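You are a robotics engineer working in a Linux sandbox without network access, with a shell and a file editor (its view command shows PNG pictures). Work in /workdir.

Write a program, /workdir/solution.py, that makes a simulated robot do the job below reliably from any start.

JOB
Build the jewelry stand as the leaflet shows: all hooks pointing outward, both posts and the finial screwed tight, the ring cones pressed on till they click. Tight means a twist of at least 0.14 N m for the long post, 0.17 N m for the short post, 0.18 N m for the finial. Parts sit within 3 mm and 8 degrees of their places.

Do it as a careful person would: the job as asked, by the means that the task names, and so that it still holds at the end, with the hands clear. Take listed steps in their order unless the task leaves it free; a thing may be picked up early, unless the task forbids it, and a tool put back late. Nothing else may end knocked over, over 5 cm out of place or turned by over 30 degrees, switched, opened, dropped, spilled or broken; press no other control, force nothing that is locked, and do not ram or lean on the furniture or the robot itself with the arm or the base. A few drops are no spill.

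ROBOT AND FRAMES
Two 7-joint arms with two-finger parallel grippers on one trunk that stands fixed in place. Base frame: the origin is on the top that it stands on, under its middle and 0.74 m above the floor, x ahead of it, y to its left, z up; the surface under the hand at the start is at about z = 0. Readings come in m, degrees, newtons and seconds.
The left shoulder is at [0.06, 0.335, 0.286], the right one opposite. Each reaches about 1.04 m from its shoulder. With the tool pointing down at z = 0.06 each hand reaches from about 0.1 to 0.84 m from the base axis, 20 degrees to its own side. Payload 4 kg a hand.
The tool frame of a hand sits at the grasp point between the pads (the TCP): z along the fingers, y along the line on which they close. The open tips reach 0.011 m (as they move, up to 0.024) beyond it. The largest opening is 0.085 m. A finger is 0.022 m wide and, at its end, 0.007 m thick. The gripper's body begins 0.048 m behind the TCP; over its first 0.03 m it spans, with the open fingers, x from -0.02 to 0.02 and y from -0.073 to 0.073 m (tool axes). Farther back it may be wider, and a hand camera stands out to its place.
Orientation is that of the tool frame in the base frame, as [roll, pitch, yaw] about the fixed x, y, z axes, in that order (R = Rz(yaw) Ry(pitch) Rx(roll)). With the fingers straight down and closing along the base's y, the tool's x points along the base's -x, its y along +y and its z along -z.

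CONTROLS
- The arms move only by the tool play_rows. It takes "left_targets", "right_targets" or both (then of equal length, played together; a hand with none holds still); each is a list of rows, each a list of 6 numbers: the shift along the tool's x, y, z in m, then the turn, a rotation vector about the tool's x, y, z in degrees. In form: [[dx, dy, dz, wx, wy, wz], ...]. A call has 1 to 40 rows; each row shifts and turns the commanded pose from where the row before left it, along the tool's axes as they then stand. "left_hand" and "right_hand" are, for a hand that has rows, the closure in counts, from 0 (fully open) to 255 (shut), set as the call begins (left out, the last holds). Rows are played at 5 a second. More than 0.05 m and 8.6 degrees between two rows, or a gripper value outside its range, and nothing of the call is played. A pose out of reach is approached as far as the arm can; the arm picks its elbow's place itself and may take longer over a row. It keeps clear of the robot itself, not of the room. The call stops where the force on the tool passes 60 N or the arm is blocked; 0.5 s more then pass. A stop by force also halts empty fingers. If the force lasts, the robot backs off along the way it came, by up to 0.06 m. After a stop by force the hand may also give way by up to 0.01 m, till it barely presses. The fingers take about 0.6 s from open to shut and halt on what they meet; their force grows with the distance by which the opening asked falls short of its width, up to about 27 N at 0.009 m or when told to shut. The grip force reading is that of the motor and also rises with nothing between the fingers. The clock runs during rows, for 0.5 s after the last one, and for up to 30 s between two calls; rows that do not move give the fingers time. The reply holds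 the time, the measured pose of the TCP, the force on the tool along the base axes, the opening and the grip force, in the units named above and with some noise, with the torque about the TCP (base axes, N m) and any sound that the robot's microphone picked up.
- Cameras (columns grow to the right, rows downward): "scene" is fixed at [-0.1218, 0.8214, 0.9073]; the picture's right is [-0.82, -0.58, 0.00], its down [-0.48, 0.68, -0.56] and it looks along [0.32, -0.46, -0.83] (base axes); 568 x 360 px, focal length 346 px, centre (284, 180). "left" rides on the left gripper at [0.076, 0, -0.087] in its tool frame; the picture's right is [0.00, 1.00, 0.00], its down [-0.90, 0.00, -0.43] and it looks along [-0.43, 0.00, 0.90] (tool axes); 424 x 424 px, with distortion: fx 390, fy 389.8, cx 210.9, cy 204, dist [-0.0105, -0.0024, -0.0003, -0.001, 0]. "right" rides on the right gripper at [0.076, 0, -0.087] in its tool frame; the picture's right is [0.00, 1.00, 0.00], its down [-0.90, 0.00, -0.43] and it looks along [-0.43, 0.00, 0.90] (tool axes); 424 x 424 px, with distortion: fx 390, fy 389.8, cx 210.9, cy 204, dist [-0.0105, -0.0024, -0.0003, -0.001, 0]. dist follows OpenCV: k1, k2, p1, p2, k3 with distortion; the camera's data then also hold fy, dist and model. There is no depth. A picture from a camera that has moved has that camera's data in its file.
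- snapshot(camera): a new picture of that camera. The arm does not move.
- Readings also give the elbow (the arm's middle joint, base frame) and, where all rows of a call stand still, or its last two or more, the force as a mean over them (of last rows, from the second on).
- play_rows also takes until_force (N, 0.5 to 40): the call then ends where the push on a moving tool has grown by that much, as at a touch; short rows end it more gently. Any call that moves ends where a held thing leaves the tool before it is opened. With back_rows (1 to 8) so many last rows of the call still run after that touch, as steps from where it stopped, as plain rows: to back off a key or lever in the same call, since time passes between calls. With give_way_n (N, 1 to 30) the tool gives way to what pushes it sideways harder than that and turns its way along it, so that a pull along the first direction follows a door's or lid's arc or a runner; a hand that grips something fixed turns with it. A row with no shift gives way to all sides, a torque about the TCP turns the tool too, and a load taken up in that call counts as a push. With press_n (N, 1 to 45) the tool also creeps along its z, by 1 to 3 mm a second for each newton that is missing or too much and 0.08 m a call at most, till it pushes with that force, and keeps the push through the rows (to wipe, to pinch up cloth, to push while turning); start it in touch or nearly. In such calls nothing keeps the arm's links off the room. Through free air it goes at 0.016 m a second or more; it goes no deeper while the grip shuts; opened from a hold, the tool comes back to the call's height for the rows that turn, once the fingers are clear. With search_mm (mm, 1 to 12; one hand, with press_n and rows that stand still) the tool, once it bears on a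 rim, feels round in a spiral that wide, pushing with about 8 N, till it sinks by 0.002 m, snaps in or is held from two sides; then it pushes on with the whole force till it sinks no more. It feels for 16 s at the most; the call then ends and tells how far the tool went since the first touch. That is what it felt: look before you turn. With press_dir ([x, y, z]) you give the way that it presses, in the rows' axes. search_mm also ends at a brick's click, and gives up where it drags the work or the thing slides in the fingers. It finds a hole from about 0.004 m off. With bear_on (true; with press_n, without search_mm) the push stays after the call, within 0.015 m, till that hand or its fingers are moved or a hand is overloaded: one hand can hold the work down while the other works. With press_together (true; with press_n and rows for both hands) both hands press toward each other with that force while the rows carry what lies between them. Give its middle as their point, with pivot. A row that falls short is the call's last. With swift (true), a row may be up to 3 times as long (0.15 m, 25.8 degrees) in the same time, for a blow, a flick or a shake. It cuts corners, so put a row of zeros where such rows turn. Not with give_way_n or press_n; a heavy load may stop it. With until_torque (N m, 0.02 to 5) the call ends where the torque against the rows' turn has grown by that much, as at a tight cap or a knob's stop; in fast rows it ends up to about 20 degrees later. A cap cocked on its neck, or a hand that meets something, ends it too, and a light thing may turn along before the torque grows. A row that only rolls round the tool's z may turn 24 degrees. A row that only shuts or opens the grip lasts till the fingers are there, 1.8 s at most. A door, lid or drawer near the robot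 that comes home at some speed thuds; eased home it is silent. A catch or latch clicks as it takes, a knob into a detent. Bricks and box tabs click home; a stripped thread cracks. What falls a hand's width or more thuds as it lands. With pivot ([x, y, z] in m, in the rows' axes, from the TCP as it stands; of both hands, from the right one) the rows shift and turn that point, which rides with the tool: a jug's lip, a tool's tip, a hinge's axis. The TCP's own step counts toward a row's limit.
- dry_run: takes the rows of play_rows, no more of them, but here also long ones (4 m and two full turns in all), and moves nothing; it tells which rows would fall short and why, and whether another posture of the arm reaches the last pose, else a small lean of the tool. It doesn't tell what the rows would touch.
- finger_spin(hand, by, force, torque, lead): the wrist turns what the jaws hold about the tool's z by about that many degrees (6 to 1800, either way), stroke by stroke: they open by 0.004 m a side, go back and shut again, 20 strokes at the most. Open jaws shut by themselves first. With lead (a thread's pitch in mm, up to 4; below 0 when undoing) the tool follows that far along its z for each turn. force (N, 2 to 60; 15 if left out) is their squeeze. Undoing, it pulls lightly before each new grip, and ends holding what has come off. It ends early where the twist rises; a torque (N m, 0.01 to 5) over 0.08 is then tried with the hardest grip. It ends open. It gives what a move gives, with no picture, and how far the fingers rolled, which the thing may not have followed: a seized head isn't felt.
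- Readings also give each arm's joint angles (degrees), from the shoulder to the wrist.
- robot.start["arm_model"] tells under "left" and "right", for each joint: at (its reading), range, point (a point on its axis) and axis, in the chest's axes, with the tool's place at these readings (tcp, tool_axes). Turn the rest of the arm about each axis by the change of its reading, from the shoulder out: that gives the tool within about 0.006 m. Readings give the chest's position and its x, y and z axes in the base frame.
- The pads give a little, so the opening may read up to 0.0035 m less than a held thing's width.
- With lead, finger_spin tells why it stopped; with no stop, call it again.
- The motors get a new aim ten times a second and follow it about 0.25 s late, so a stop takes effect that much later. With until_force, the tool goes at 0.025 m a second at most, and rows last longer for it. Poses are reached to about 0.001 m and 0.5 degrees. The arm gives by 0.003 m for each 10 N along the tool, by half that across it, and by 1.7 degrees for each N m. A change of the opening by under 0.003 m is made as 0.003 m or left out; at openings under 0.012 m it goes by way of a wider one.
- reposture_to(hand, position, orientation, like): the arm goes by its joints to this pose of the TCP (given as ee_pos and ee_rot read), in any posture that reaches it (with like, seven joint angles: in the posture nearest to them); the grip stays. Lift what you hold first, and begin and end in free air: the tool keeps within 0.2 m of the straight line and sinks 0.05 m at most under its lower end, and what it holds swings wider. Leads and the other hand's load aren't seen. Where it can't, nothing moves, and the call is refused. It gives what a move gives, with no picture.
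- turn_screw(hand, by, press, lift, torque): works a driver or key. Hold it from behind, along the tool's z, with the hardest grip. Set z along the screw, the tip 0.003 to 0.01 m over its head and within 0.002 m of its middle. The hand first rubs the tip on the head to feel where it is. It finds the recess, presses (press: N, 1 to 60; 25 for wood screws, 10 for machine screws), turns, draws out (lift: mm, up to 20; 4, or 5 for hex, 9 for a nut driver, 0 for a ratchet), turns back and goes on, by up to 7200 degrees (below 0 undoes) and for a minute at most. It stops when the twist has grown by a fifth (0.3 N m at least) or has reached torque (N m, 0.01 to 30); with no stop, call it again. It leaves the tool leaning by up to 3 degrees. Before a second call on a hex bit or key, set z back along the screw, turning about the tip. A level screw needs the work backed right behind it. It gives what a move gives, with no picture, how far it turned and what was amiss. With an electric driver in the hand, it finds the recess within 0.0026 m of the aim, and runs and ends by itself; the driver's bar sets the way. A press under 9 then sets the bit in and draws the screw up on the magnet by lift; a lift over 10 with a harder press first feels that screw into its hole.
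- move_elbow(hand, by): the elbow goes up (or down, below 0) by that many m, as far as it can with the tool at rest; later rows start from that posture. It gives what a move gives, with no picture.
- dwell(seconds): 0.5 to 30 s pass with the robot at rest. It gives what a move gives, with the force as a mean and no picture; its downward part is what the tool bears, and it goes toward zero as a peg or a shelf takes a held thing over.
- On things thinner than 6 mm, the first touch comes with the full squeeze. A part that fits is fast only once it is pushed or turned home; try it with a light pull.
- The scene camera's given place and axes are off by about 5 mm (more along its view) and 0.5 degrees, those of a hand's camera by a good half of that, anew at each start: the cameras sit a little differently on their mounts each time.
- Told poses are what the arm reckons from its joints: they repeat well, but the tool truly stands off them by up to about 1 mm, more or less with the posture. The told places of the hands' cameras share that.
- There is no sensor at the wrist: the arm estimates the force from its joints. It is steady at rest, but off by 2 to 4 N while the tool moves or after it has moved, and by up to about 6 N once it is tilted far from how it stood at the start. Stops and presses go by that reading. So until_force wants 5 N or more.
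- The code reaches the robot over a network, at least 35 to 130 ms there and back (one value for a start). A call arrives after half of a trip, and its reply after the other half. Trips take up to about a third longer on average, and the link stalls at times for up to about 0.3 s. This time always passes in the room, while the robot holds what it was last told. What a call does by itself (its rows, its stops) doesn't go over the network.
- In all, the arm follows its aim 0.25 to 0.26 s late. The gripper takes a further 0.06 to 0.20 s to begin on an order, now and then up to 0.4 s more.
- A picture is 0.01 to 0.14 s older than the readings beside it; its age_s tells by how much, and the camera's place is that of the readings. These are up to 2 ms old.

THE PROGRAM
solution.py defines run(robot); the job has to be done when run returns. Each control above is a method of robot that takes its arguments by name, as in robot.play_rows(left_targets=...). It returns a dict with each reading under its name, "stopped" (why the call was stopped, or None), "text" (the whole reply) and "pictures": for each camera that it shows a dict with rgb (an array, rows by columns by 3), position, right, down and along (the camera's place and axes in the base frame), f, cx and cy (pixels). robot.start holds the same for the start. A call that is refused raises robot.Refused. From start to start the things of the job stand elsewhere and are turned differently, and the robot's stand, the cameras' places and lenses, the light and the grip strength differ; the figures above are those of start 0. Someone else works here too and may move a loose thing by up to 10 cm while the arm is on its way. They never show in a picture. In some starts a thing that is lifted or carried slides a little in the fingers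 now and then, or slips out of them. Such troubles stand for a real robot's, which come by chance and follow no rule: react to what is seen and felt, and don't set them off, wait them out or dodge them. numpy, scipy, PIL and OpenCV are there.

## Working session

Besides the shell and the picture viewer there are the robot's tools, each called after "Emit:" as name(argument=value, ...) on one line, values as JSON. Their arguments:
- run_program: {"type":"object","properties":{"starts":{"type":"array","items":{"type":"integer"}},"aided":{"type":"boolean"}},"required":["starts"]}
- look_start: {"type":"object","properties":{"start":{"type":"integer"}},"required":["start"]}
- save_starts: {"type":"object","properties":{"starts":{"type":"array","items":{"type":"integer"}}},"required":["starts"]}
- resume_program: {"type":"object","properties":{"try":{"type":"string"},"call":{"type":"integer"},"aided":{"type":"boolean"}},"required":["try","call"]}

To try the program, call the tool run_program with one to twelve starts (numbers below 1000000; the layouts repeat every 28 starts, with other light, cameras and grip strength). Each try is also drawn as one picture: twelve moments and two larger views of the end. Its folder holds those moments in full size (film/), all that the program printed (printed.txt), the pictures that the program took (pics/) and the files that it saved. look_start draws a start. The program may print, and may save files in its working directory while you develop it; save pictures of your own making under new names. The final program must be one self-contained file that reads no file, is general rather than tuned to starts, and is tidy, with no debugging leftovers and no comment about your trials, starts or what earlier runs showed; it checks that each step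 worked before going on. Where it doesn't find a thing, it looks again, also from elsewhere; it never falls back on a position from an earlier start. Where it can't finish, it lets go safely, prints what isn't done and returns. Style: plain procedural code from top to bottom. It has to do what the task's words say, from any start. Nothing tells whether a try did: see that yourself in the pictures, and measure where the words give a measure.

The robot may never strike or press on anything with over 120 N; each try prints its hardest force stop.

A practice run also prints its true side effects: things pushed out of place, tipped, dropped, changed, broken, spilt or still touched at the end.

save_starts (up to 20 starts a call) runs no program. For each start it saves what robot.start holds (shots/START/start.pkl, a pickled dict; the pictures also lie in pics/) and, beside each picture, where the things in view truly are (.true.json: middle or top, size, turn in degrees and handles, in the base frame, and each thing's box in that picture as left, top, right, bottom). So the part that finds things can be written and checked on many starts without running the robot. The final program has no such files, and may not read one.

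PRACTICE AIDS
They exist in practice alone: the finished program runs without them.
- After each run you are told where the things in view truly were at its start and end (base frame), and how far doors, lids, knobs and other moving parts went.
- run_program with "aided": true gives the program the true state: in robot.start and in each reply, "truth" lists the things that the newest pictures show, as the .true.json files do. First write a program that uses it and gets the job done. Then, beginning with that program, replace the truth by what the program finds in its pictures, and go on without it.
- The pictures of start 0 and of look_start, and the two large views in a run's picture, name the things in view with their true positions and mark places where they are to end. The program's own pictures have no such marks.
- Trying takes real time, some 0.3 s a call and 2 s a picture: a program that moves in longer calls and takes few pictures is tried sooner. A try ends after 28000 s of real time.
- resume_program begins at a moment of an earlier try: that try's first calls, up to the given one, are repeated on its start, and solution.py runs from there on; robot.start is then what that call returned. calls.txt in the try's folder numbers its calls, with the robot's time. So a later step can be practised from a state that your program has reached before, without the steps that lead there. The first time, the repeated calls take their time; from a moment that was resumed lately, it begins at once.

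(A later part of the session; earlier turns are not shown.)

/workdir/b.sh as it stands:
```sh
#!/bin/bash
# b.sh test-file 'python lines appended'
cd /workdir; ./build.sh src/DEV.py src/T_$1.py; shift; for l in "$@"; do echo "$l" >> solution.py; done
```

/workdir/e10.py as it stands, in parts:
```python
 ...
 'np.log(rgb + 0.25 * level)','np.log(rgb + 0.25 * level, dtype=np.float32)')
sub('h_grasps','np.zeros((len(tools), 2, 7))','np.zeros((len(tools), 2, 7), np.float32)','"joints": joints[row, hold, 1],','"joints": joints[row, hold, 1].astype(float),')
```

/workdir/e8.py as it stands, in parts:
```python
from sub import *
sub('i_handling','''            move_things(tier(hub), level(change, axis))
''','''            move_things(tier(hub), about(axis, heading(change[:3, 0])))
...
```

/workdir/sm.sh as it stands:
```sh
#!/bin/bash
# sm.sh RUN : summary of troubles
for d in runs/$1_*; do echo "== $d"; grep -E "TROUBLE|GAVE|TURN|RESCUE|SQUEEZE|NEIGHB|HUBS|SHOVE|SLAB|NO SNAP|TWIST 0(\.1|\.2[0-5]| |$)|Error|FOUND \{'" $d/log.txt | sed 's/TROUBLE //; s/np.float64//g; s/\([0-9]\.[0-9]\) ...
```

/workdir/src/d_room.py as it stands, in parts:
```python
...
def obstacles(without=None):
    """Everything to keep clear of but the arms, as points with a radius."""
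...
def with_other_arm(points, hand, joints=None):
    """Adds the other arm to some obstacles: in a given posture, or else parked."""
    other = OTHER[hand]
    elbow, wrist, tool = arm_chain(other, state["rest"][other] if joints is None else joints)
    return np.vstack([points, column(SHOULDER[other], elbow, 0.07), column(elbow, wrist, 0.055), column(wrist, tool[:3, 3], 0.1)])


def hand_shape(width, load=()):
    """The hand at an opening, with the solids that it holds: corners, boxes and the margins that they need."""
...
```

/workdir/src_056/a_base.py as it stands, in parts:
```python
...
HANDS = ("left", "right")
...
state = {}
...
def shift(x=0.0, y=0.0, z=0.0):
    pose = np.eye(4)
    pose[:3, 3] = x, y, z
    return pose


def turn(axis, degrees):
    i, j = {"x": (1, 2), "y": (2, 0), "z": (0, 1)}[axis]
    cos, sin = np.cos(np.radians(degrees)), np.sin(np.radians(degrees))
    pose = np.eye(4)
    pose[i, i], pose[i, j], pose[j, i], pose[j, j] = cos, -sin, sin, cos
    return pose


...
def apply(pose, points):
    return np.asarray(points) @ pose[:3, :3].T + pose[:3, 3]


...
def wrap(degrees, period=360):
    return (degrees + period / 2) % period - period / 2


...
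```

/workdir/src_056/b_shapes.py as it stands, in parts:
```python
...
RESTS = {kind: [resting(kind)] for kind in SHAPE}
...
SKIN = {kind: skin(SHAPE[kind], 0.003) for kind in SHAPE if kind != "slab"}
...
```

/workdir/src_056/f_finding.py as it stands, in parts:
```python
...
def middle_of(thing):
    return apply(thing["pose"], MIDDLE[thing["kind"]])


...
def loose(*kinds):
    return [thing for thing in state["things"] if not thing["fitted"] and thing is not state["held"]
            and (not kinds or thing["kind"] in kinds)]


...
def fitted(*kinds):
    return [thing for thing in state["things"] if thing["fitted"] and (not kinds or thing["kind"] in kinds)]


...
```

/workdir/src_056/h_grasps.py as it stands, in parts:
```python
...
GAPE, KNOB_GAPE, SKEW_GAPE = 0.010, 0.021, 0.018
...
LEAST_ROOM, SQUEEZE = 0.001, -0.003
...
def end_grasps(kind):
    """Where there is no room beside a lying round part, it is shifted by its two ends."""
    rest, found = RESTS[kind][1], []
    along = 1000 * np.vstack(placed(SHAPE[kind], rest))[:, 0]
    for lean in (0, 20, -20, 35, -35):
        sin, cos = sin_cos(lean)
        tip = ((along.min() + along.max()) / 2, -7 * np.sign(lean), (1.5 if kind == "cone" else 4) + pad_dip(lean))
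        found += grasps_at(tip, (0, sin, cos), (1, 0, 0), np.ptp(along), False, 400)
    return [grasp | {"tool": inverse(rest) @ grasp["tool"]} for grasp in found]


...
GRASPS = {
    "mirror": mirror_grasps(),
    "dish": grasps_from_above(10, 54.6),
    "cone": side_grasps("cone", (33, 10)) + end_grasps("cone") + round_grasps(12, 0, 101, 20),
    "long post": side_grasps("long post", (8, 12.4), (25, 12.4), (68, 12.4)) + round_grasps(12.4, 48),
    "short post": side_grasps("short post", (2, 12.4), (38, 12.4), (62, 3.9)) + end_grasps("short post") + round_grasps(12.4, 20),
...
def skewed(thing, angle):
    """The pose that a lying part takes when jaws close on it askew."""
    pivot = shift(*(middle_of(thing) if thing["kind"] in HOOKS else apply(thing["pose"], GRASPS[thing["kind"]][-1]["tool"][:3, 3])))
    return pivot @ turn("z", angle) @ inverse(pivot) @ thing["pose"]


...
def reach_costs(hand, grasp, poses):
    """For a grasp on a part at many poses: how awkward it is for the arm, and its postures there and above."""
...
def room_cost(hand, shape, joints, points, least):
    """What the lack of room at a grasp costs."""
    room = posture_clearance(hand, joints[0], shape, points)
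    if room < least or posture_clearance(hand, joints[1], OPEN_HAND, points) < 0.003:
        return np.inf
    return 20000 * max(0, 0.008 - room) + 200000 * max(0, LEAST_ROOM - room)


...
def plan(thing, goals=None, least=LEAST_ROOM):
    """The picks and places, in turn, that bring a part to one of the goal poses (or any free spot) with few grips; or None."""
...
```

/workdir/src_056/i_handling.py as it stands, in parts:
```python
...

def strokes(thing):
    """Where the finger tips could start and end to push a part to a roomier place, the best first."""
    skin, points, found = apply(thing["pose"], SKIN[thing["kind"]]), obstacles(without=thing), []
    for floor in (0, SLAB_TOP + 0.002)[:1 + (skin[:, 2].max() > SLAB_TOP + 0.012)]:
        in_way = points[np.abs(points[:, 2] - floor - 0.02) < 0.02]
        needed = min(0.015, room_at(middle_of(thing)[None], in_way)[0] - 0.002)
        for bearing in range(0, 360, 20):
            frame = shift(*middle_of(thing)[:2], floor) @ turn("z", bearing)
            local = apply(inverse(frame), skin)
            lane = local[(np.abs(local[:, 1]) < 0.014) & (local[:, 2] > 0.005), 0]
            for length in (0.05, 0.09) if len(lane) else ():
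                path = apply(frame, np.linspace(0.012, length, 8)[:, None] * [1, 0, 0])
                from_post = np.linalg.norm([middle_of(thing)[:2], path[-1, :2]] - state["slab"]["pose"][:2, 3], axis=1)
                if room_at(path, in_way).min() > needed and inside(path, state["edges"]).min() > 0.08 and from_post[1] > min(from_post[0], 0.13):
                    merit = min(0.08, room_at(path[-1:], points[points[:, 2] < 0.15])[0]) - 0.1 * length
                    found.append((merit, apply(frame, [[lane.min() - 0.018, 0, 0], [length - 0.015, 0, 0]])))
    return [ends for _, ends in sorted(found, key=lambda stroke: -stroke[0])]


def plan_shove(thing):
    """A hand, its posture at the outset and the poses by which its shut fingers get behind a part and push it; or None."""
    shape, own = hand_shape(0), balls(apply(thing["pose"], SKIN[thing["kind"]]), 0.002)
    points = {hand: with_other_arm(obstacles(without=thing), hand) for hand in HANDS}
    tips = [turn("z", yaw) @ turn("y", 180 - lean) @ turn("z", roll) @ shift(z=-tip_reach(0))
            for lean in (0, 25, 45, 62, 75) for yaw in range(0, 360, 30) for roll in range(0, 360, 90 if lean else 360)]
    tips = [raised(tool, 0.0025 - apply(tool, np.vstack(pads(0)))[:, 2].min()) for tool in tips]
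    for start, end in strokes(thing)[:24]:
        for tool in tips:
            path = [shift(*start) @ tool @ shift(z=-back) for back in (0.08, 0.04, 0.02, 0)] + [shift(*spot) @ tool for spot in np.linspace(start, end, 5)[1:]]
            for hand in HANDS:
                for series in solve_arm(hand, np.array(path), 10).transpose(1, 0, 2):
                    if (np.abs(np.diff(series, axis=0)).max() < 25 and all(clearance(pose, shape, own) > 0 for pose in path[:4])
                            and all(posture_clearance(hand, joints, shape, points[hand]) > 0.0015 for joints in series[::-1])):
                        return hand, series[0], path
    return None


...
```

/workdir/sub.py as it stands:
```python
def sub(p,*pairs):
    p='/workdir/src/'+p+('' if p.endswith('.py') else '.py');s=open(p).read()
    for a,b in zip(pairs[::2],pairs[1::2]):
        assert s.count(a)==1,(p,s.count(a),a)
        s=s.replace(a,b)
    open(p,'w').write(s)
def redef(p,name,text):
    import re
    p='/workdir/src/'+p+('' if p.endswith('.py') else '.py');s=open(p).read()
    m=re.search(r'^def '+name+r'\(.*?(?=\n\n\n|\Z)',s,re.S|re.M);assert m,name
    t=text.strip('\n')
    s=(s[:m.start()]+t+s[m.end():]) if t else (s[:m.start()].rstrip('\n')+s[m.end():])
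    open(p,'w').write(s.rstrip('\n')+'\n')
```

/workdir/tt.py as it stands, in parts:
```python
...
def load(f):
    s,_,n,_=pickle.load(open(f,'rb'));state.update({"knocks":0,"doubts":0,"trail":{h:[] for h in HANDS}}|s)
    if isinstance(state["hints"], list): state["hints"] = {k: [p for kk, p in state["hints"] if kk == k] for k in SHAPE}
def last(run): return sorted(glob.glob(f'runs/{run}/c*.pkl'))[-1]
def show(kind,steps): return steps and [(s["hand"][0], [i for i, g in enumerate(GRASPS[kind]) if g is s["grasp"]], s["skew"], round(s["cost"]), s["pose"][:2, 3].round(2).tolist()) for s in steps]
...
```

View /workdir/tmp/m.png

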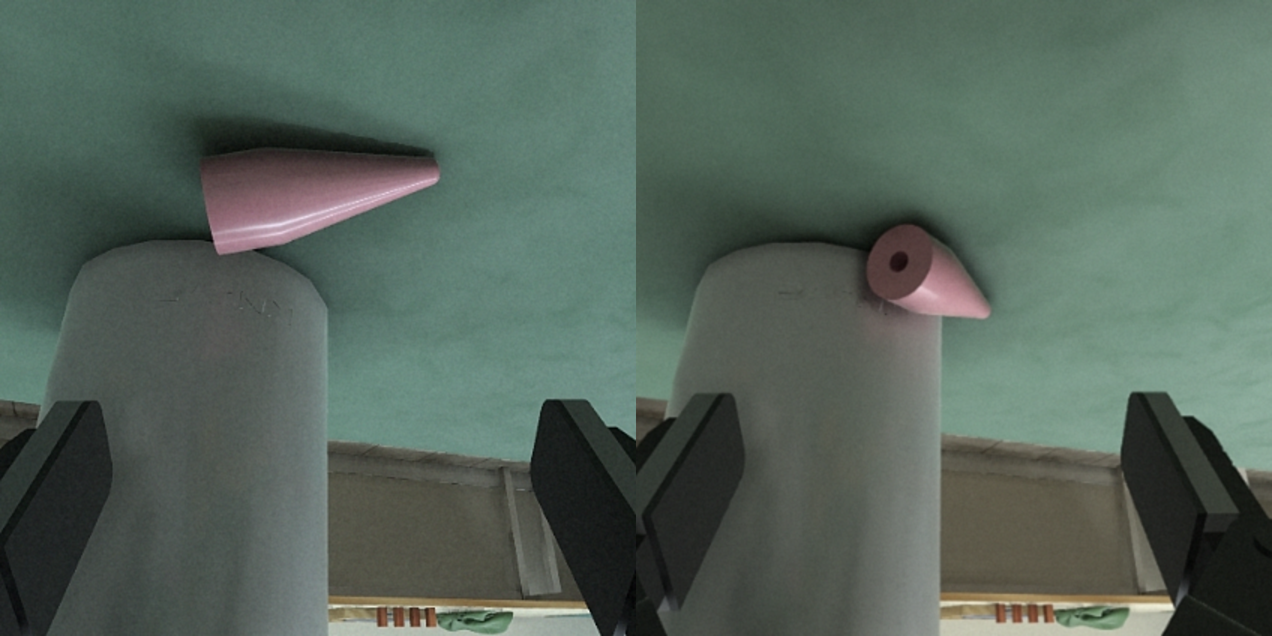

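```bash
cd /workdir && export OMP_NUM_THREADS=1 OPENBLAS_NUM_THREADS=1; cat > t73.py <<'EOF'
exec(open('tt.py').read())
load(last('060_start2130')); state['failed']=[]
t=loose('cone')[0]; print(middle_of(t),t['pose'][:3,2]); print(show('cone',plan(t,least=SQUEEZE)), bool(plan_shove(t)))
load('runs/056_start2130/c0206.pkl'); state['failed']=[]
t=min(loose('cone'),key=lambda t:np.linalg.norm(middle_of(t)[:2]-[.14,-.34])); state['things']=fitted()+[t]
print(middle_of(t),t['pose'][:3,2]); print(show('cone',plan(t,least=SQUEEZE)), bool(plan_shove(t)))
base=fitted(); rng=np.random.default_rng(1)
def quick(t):
    pts={h:with_other_arm(obstacles(without=t),h) for h in HANDS}; ok=[]
    for h in HANDS:
        for i,g in enumerate(GRASPS[t['kind']]):
            poses=[t['pose']]+[skewed(t,a) for a in (15,-15,30,-30) if g['may skew']]
            c,j=reach_costs(h,g,np.array(poses))
            for k in np.flatnonzero(np.isfinite(c)):
                if np.isfinite(room_cost(h,g['shape'] if k==0 else hand_shape(g['width']+GAPE+SKEW_GAPE),j[k],pts[h],SQUEEZE)): ok.append(i//2)
    return sorted(set(ok))
for kind in sys.argv[1:]:
    out=[]
    while len(out)<14:
        a,yaw,r=rng.uniform(-100,60),rng.uniform(0,360),rng.uniform(.05,.1)
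        t={'kind':kind,'fitted':False,'pose':shift(.06+r*np.cos(np.radians(a)),-.335+r*np.sin(np.radians(a)))@turn('z',yaw)@RESTS[kind][1]}
        d=np.linalg.norm(apply(t['pose'],SKIN[kind])[:,:2]-[.06,-.335],axis=1).min()
        if not .046<d<.058: continue
        state['things']=base+[t]; q=quick(t)
        out.append((round(a),round(wrap(yaw-a)),q or bool(plan_shove(t))))
    print(kind,sum(bool(o[2]) for o in out),out,flush=True)
EOF
time python t73.py cone "long hook" finial
```

```text
[ 0.1031 -0.366   0.0087] [-0.6007 -0.7764 -0.1907]
None False
[ 0.1002 -0.3661  0.0087] [-0.5939 -0.7816 -0.1907]
None False
cone 14 [(52, 60, True), (-27, 76, [7]), (54, -153, [2, 14]), (-76, 11, True), (15, -74, True), (33, -10, [11, 12, 13]), (-99, -166, [14]), (16, -141, [14]), (-45, -119, True), (-50, 162, [14]), (-22, 98, True), (54, 90, [7]), (36, 9, [1, 11, 12, 13]), (-29, 162, [14])]
long hook 14 [(38, -134, [19, 21, 37]), (-54, -24, [34, 50]), (15, 85, [25, 30]), (-4, 98, [25, 30]), (32, -10, [34, 50]), (21, 3, [34]), (-56, -106, [19, 21]), (-91, -130, [19, 21, 35]), (-90, 108, [25]), (-66, -14, [34, 50]), (-72, -113, [19, 21]), (-74, -127, [19, 21]), (11, -71, True), (-68, -120, [19, 21])]
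finial 12 [(-24, -106, [6]), (58, 88, [7]), (-65, -179, [14]), (9, 149, [14]), (-58, -161, [14]), (-10, -37, [11, 12]), (47, -99, False), (21, 91, True), (-74, -27, [11, 12]), (-54, 41, [11, 12]), (-84, -140, [14]), (43, 108, False), (27, -144, [14]), (-41, 158, [14])]
real	0m58.964s
user	0m58.518s
sys	0m0.145s
```

```bash
cd /workdir && export OMP_NUM_THREADS=1 OPENBLAS_NUM_THREADS=1; cp -r src src_060; cat > e73.py <<'EOF'
from sub import *
sub('h_grasps','(1.5 if kind == "cone" else 4)','(0.2 if kind == "cone" else 4)')
sub('i_handling','''def strokes(thing):
    """Where the finger tips could start and end to push a part to a roomier place, the best first."""''','''def strokes(thing, aside):
    """Where the finger tips could start and end, so far aside of a part's middle, to push it to a roomier place; the best first."""''',
'''(np.abs(local[:, 1]) < 0.014)''','''(np.abs(local[:, 1] - aside) < 0.014)''',
'''[[lane.min() - 0.018, 0, 0], [length - 0.015, 0, 0]]''','''[[lane.min() - 0.018, aside, 0], [length - 0.015, aside, 0]]''',
'''    for start, end in strokes(thing)[:24]:''','''    for start, end in [stroke for aside in (0, 0.009, -0.009) for stroke in strokes(thing, aside)[:24]]:''')
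EOF
python e73.py; cat > t74.py <<'EOF'
exec(open('tt.py').read())
def go(t):
    t0=time.time(); p=plan_shove(t); print(middle_of(t),t['pose'][:3,2], p and (p[0],p[1].round(),p[2][3][:3,1:].T,p[2][-1][:3,3]),time.time()-t0)
load(last('060_start2130')); state['failed']=[]
go(loose('cone')[0])
load('runs/056_start2130/c0206.pkl'); state['failed']=[]
t=min(loose('cone'),key=lambda t:np.linalg.norm(middle_of(t)[:2]-[.14,-.34])); state['things']=fitted()+[t]
go(t)
EOF
python t74.py; grep -n "CHECKPOINT\|TROUBLE" runs/060_start2130/log.txt | sed -n 8,32p | awk '{print $2,$3,$4,$5,$6}' | tr '\n' ';'; ./b.sh a 'RESUME="/workdir/runs/060_start2130/c0064.pkl"' 'STEPS_=STEPS
_unf=unfinished
def unfinished(): return [k for k in _unf() if k in ("mirror",)]
def inspect_stand(): pass'
```

```text
[ 0.1031 -0.366   0.0087] [-0.6007 -0.7764 -0.1907] ('right', array([-23.,  41.,   0., 124.,   5.,  60.,   2.]), array([[-0.5   , -0.866 ,  0.    ],
       [-0.6124,  0.3536, -0.7071],
       [ 0.1512, -0.3341,  0.0248]]), array([ 0.0878, -0.4438,  0.0248])) 15.272295236587524
[ 0.1002 -0.3661  0.0087] [-0.5939 -0.7816 -0.1907] ('right', array([-23.,  41.,   0., 124.,   5.,  60.,   2.]), array([[-0.5   , -0.866 ,  0.    ],
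       [-0.6124,  0.3536, -0.7071],
       [ 0.1483, -0.3341,  0.0248]]), array([ 0.0849, -0.4438,  0.0248])) 13.921946287155151
182.4 CHECKPOINT mirror 76 ;202.7 CHECKPOINT mirror 82 ;204.6 CHECKPOINT seat 84 ;218.3 CHECKPOINT dish 93 ;231.8 CHECKPOINT dish 99 ;235.7 CHECKPOINT seat 101 ;246.7 CHECKPOINT cone 108 ;276.1 CHECKPOINT cone 118 ;304.5 CHECKPOINT cone 130 ;321.9 CHECKPOINT cone 140 ;326.5 CHECKPOINT seat 142 ;343.1 CHECKPOINT cone 153 ;363.5 CHECKPOINT cone 159 ;374.4 CHECKPOINT cone 165 ;400.4 CHECKPOINT cone 175 ;422.8 CHECKPOINT cone 185 ;445.9 CHECKPOINT cone 193 ;451.5 CHECKPOINT seat 196 ;469.1 CHECKPOINT cone 207 ;474.6 TROUBLE there was no;474.6 CHECKPOINT cone 209 ;538.9 TROUBLE a cone was;538.9 CHECKPOINT cone 238 ;565.1 TROUBLE there was no;565.1 CHECKPOINT cone 240 ;2315 solution.py
```

Emit:
resume_program(try="060_start2130", call=64, aided=true)

```text
start 2130: the program ran to its end; ended at 262 s after 41 calls; force stops 0; side effects: none; picture: runs/061_start2130/film.png
truly, at the start (base frame, m): marble slab middle [0.285, -0.148, 0.016], turned -90.0 degrees; earring dish middle [0.146, 0.033, 0.013], turned -146.0 degrees; two-sided mirror middle [0.318, 0.07, 0.041], turned -101.0 degrees; six-way hub middle [0.495, -0.368, 0.013], turned -84.0 degrees; long hook middle [0.125, -0.125, 0.007], turned 32.0 degrees; long hook middle [0.442, -0.141, 0.007], turned 123.0 degrees; long hook middle [0.136, -0.2, 0.007], turned -9.0 degrees; long hook middle [0.512, -0.481, 0.007], turned -128.0 degrees; long hook middle [0.161, -0.376, 0.007], turned -158.0 degrees; four-way hub middle [0.5, 0.172, 0.013], turned 76.0 degrees; short hook middle [0.233, 0.136, 0.008], turned 73.0 degrees; short hook middle [0.071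, 0.149, 0.007], turned 61.0 degrees; ring cone middle [0.406, -0.273, 0.008], turned 98.0 degrees; ring cone middle [0.149, -0.344, 0.008], turned -69.0 degrees; ring cone middle [0.246, -0.554, 0.008], turned -38.0 degrees; long post middle [0.482, -0.217, 0.054], turned -85.0 degrees
truly, at the end (base frame, m): marble slab middle [0.285, -0.148, 0.016], turned -90.0 degrees; earring dish middle [0.146, 0.033, 0.013], turned -146.0 degrees; two-sided mirror middle [0.331, -0.048, 0.059], turned -90.0 degrees; six-way hub middle [0.495, -0.368, 0.013], turned -84.0 degrees; long hook middle [0.125, -0.125, 0.007], turned 32.0 degrees; long hook middle [0.442, -0.141, 0.007], turned 123.0 degrees; long hook middle [0.136, -0.2, 0.007], turned -9.0 degrees; long hook middle [0.172, -0.574, 0.007], turned -71.0 degrees; long hook middle [0.512, -0.481, 0.007], turned -128.0 degrees; long hook middle [0.409, -0.584, 0.005], turned -120.0 degrees; four-way hub middle [0.5, 0.172, 0.013], turned 76.0 degrees; short hook middle [0.233, 0.136, 0.008], turned 73.0 degrees; short hook middle [0.071, 0.149, 0.007], turned 61.0 degrees; ring cone middle [0.406, -0.273, 0.008], turned 98.0 degrees; ring cone middle [0.424, -0.477, 0.008], turned 102.0 degrees; ring cone middle [0.246, -0.554, 0.008], turned -38.0 degrees
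[] 262 147 147 MB
```

```bash
cd /workdir && grep "gripped\|TROUBLE" runs/061_start2130/log.txt | head -4; grep -B2 -m1 "gripped" runs/061_start2130/log.txt | cut -c1-200; ./b.sh a 'RESUME="/workdir/runs/060_start2130/c0207.pkl"' '_unf=unfinished
def unfinished(): return [k for k in _unf() if k in ("mirror","dish","cone")]
def inspect_stand(): pass'
```

```text
  161.4 gripped 0.0592 0.0593 [-0.0008 -0.0005 -0.0019]
  191.8 gripped 0.0079 0.008 [-0.      0.0008 -0.0005]
  159.9   #68 play_r r {'uforce': 10} [0.151, -0.341, 0.0197] F [0.2, -0.4, 4.0] w 0.0691  
  161.4   #69 play_r r {'hand': 255} [0.1514, -0.3407, 0.022] F [1.1, 0.7, 7.0] w 0.0592  
  161.4 gripped 0.0592 0.0593 [-0.0008 -0.0005 -0.0019]
2315 solution.py
```

Emit:
resume_program(try="060_start2130", call=207, aided=true)

```text
start 2130: the program ran to its end; ended at 662 s after 73 calls; force stops 0; side effects: none; picture: runs/062_start2130/film.png
truly, at the start (base frame, m): marble slab middle [0.285, -0.148, 0.016], turned -90.0 degrees; earring dish middle [0.146, 0.033, 0.013], turned -146.0 degrees; two-sided mirror middle [0.318, 0.07, 0.041], turned -101.0 degrees; six-way hub middle [0.495, -0.368, 0.013], turned -84.0 degrees; long hook middle [0.125, -0.125, 0.007], turned 32.0 degrees; long hook middle [0.442, -0.141, 0.007], turned 123.0 degrees; long hook middle [0.136, -0.2, 0.007], turned -9.0 degrees; long hook middle [0.512, -0.481, 0.007], turned -128.0 degrees; long hook middle [0.161, -0.376, 0.007], turned -158.0 degrees; four-way hub middle [0.5, 0.172, 0.013], turned 76.0 degrees; short hook middle [0.233, 0.136, 0.008], turned 73.0 degrees; short hook middle [0.071, 0.149, 0.007], turned 61.0 degrees; ring cone middle [0.406, -0.273, 0.008], turned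 98.0 degrees; ring cone middle [0.149, -0.344, 0.008], turned -69.0 degrees; ring cone middle [0.246, -0.554, 0.008], turned -38.0 degrees; long post middle [0.482, -0.217, 0.054], turned -85.0 degrees
truly, at the end (base frame, m): marble slab middle [0.285, -0.148, 0.016], turned -90.0 degrees; earring dish middle [0.257, -0.04, 0.031], turned -73.0 degrees; two-sided mirror middle [0.331, -0.047, 0.059], turned -90.0 degrees; six-way hub middle [0.495, -0.368, 0.013], turned -84.0 degrees; long hook middle [0.125, -0.125, 0.007], turned 32.0 degrees; long hook middle [0.442, -0.141, 0.007], turned 123.0 degrees; long hook middle [0.136, -0.2, 0.007], turned -9.0 degrees; long hook middle [0.172, -0.574, 0.007], turned -71.0 degrees; long hook middle [0.512, -0.481, 0.007], turned -128.0 degrees; long hook middle [0.409, -0.584, 0.005], turned -120.0 degrees; four-way hub middle [0.5, 0.172, 0.013], turned 76.0 degrees; short hook middle [0.233, 0.136, 0.008], turned 73.0 degrees; short hook middle [0.071, 0.149, 0.007], turned 61.0 degrees; ring cone middle [0.245, -0.238, 0.047], turned -79.0 degrees; ring cone middle [0.285, -0.273, 0.047], turned 118.0 degrees; ring cone middle [0.325, -0.238, 0.047], turned 59.0 degrees
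[] 662 227 141 MB
```

```bash
cd /workdir && W=900 ./sm.sh 062; grep -A9 "SHOVE" runs/062_start2130/log.txt | cut -c1-170 | head -24; grep -B2 -m1 "gripped 0.059" runs/060_start{2214,2237,3014,4023}/log.txt | cut -c1-170
```

```text
== runs/062_start2130
474 there was no way to fit a cone | 474 SHOVE cone [-0.6  0.1  0.3 -0.3 -0.7  0.0] [ 0.0 -0.4  0.0] | 519 there was no way to fit a cone | 655 HUBS [] | 

  474.7 SHOVE cone [-0.6124  0.1477  0.3536 -0.3334 -0.7071  0.0248] [ 0.0843 -0.4432  0.0248]
  498.5   #210 repost l  [0.5346, 0.0761, 0.3767] F [-0.5, 0.8, 0.4] w 0.0848 1.0 
  501.1   #211 repost l  [0.3876, 0.4501, 0.5094] F [-2.7, -0.1, 0.9] w 0.0848 4.0 
  502.3   #212 play_r r {'hand': 255} [0.2345, -0.6319, 0.5096] F [2.6, 1.0, 0.2] w 0.0  
  505.6   #213 repost r  [0.1966, -0.3613, 0.0813] F [0.4, -2.6, 0.7] w 0.0 0.0 
  509.4   #214 play_r r {'uforce': 7} [0.1474, -0.3328, 0.0251] F [1.7, -2.4, 0.9] w 0.0  
  515.2   #215 play_r r {'uforce': 6} [0.0837, -0.4445, 0.0246] F [0.1, -0.9, 0.2] w 0.0  
  519.5   #216 play_r r  [0.1967, -0.3603, 0.0815] F [-0.5, -1.5, -0.6] w 0.0  
  519.5 TROUBLE there was no way to fit a cone
  519.5 CHECKPOINT cone 216
runs/060_start2214/log.txt-  176.0   #74 play_r r {'uforce': 10} [0.1518, -0.342, 0.0206] F [0.0, -0.2, 1.9] w 0.0692  
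runs/060_start2214/log.txt-  177.5   #75 play_r r {'hand': 255} [0.1521, -0.3418, 0.0217] F [0.2, -0.3, 3.2] w 0.0592  
runs/060_start2214/log.txt:  177.5 gripped 0.0592 0.0593 [-0.0005  0.0002 -0.0004]
--
runs/060_start2237/log.txt-  391.9   #176 play_r l {'uforce': 10} [0.1442, -0.3002, 0.0212] F [0.2, 0.4, 1.2] w 0.0692  
runs/060_start2237/log.txt-  393.4   #177 play_r l {'hand': 255} [0.1445, -0.2998, 0.0223] F [0.3, 0.4, 3.5] w 0.0591  
runs/060_start2237/log.txt:  393.4 gripped 0.0591 0.0593 [-0.0008 -0.0002 -0.0014]
--
runs/060_start3014/log.txt-  278.0   #131 play_r r {'uforce': 10} [0.4315, -0.1537, 0.0209] F [1.1, 0.8, 0.2] w 0.0686  
runs/060_start3014/log.txt-  279.5   #132 play_r r {'hand': 255} [0.4316, -0.1538, 0.021] F [0.9, 1.1, 0.3] w 0.0591  
runs/060_start3014/log.txt:  279.5 gripped 0.0591 0.0593 [ 0.0005 -0.0002 -0.0007]
--
runs/060_start4023/log.txt-  492.5   #217 play_r l {'uforce': 10} [0.0687, -0.1084, 0.02] F [0.9, 1.9, 2.8] w 0.0692  
runs/060_start4023/log.txt-  494.2   #218 play_r l {'hand': 255} [0.0683, -0.1092, 0.0206] F [0.8, 2.5, 2.5] w 0.0593  
runs/060_start4023/log.txt:  494.2 gripped 0.0593 0.0593 [ 0.0009  0.0009 -0.0008]
```

```bash
cd /workdir && python final.py && cp solution.py tmp/final_063.py && rm -rf src_063 && cp -r src src_063; grep -n "note(\|checkpoint\|truth\|open(\|pickle\|print(" solution.py; ls -d runs/*start28[0-9][0-9] 2>/dev/null; tail -62 solution.py
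```

```text
undefined set() 2212 lines; longest 159
2181:            print(f"At the {kind}: {trouble}.")
2198:            print(f"While leaving: {trouble}.")
2206:        print(f"Stopped: {trouble}.")
2211:    print("Not done: " + ", ".join(faults) + "." if faults else "The stand is built.")
    elif loose(kind):
        fetch(kind)
    else:
        search_for(kind)


# ---------------------------------------------------------------- the whole job

def unfinished():
    return [kind for kind in STEPS if len(fitted(kind)) < COUNT[kind]]


def inspect_stand():
    """Makes sure that no part has been knocked out of its seat since it was fitted."""
    for kinds in (["mirror", "dish"], ["cone"], ["long hook"], ["short hook"]):
        check_fitted(fitted(*kinds), np.mean([middle_of(part) for part in fitted(*kinds)], 0))


def build():
    """Works through the leaflet's steps in their order, and gives up at one that takes too many tries."""
    tries = dict.fromkeys(STEPS, 0)
    while state["knocks"] < 3:
        kind = (unfinished() or STEPS[-1:])[0]
        tries[kind] += 1
        if tries[kind] > 50 + 15 * COUNT[kind]:
            raise Trouble(f"no way was found to fit the {kind}")
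        try:
            if not unfinished():
                return inspect_stand()
            advance(kind)
        except Trouble as trouble:
            print(f"At the {kind}: {trouble}.")
            tries[kind] += 3
    raise Trouble("the arms keep meeting something that was not seen")


def leave():
    """Sets down what is still held and takes both hands away from the stand."""
    for attempt in range(6):
        try:
            if state["held"] and attempt < 3:
                deliver(None)
            elif state["held"]:
                put_down_here()
            for hand in HANDS:
                park(hand)
            return
        except Trouble as trouble:
            print(f"While leaving: {trouble}.")


def run(robot):
    try:
        survey(begin(robot))
        build()
    except Trouble as trouble:
        print(f"Stopped: {trouble}.")
    leave()
    faults = [f"{COUNT[kind] - len(fitted(kind))} x {kind} not fitted" for kind in unfinished()]
    faults += [f"{part['kind']} not tight" for part in fitted(*SCREWED) if part.get("twist", 0) < 0.2]
    faults += ["a cone did not click" for cone in fitted("cone") if not cone.get("clicked")]
    print("Not done: " + ", ".join(faults) + "." if faults else "The stand is built.")
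```

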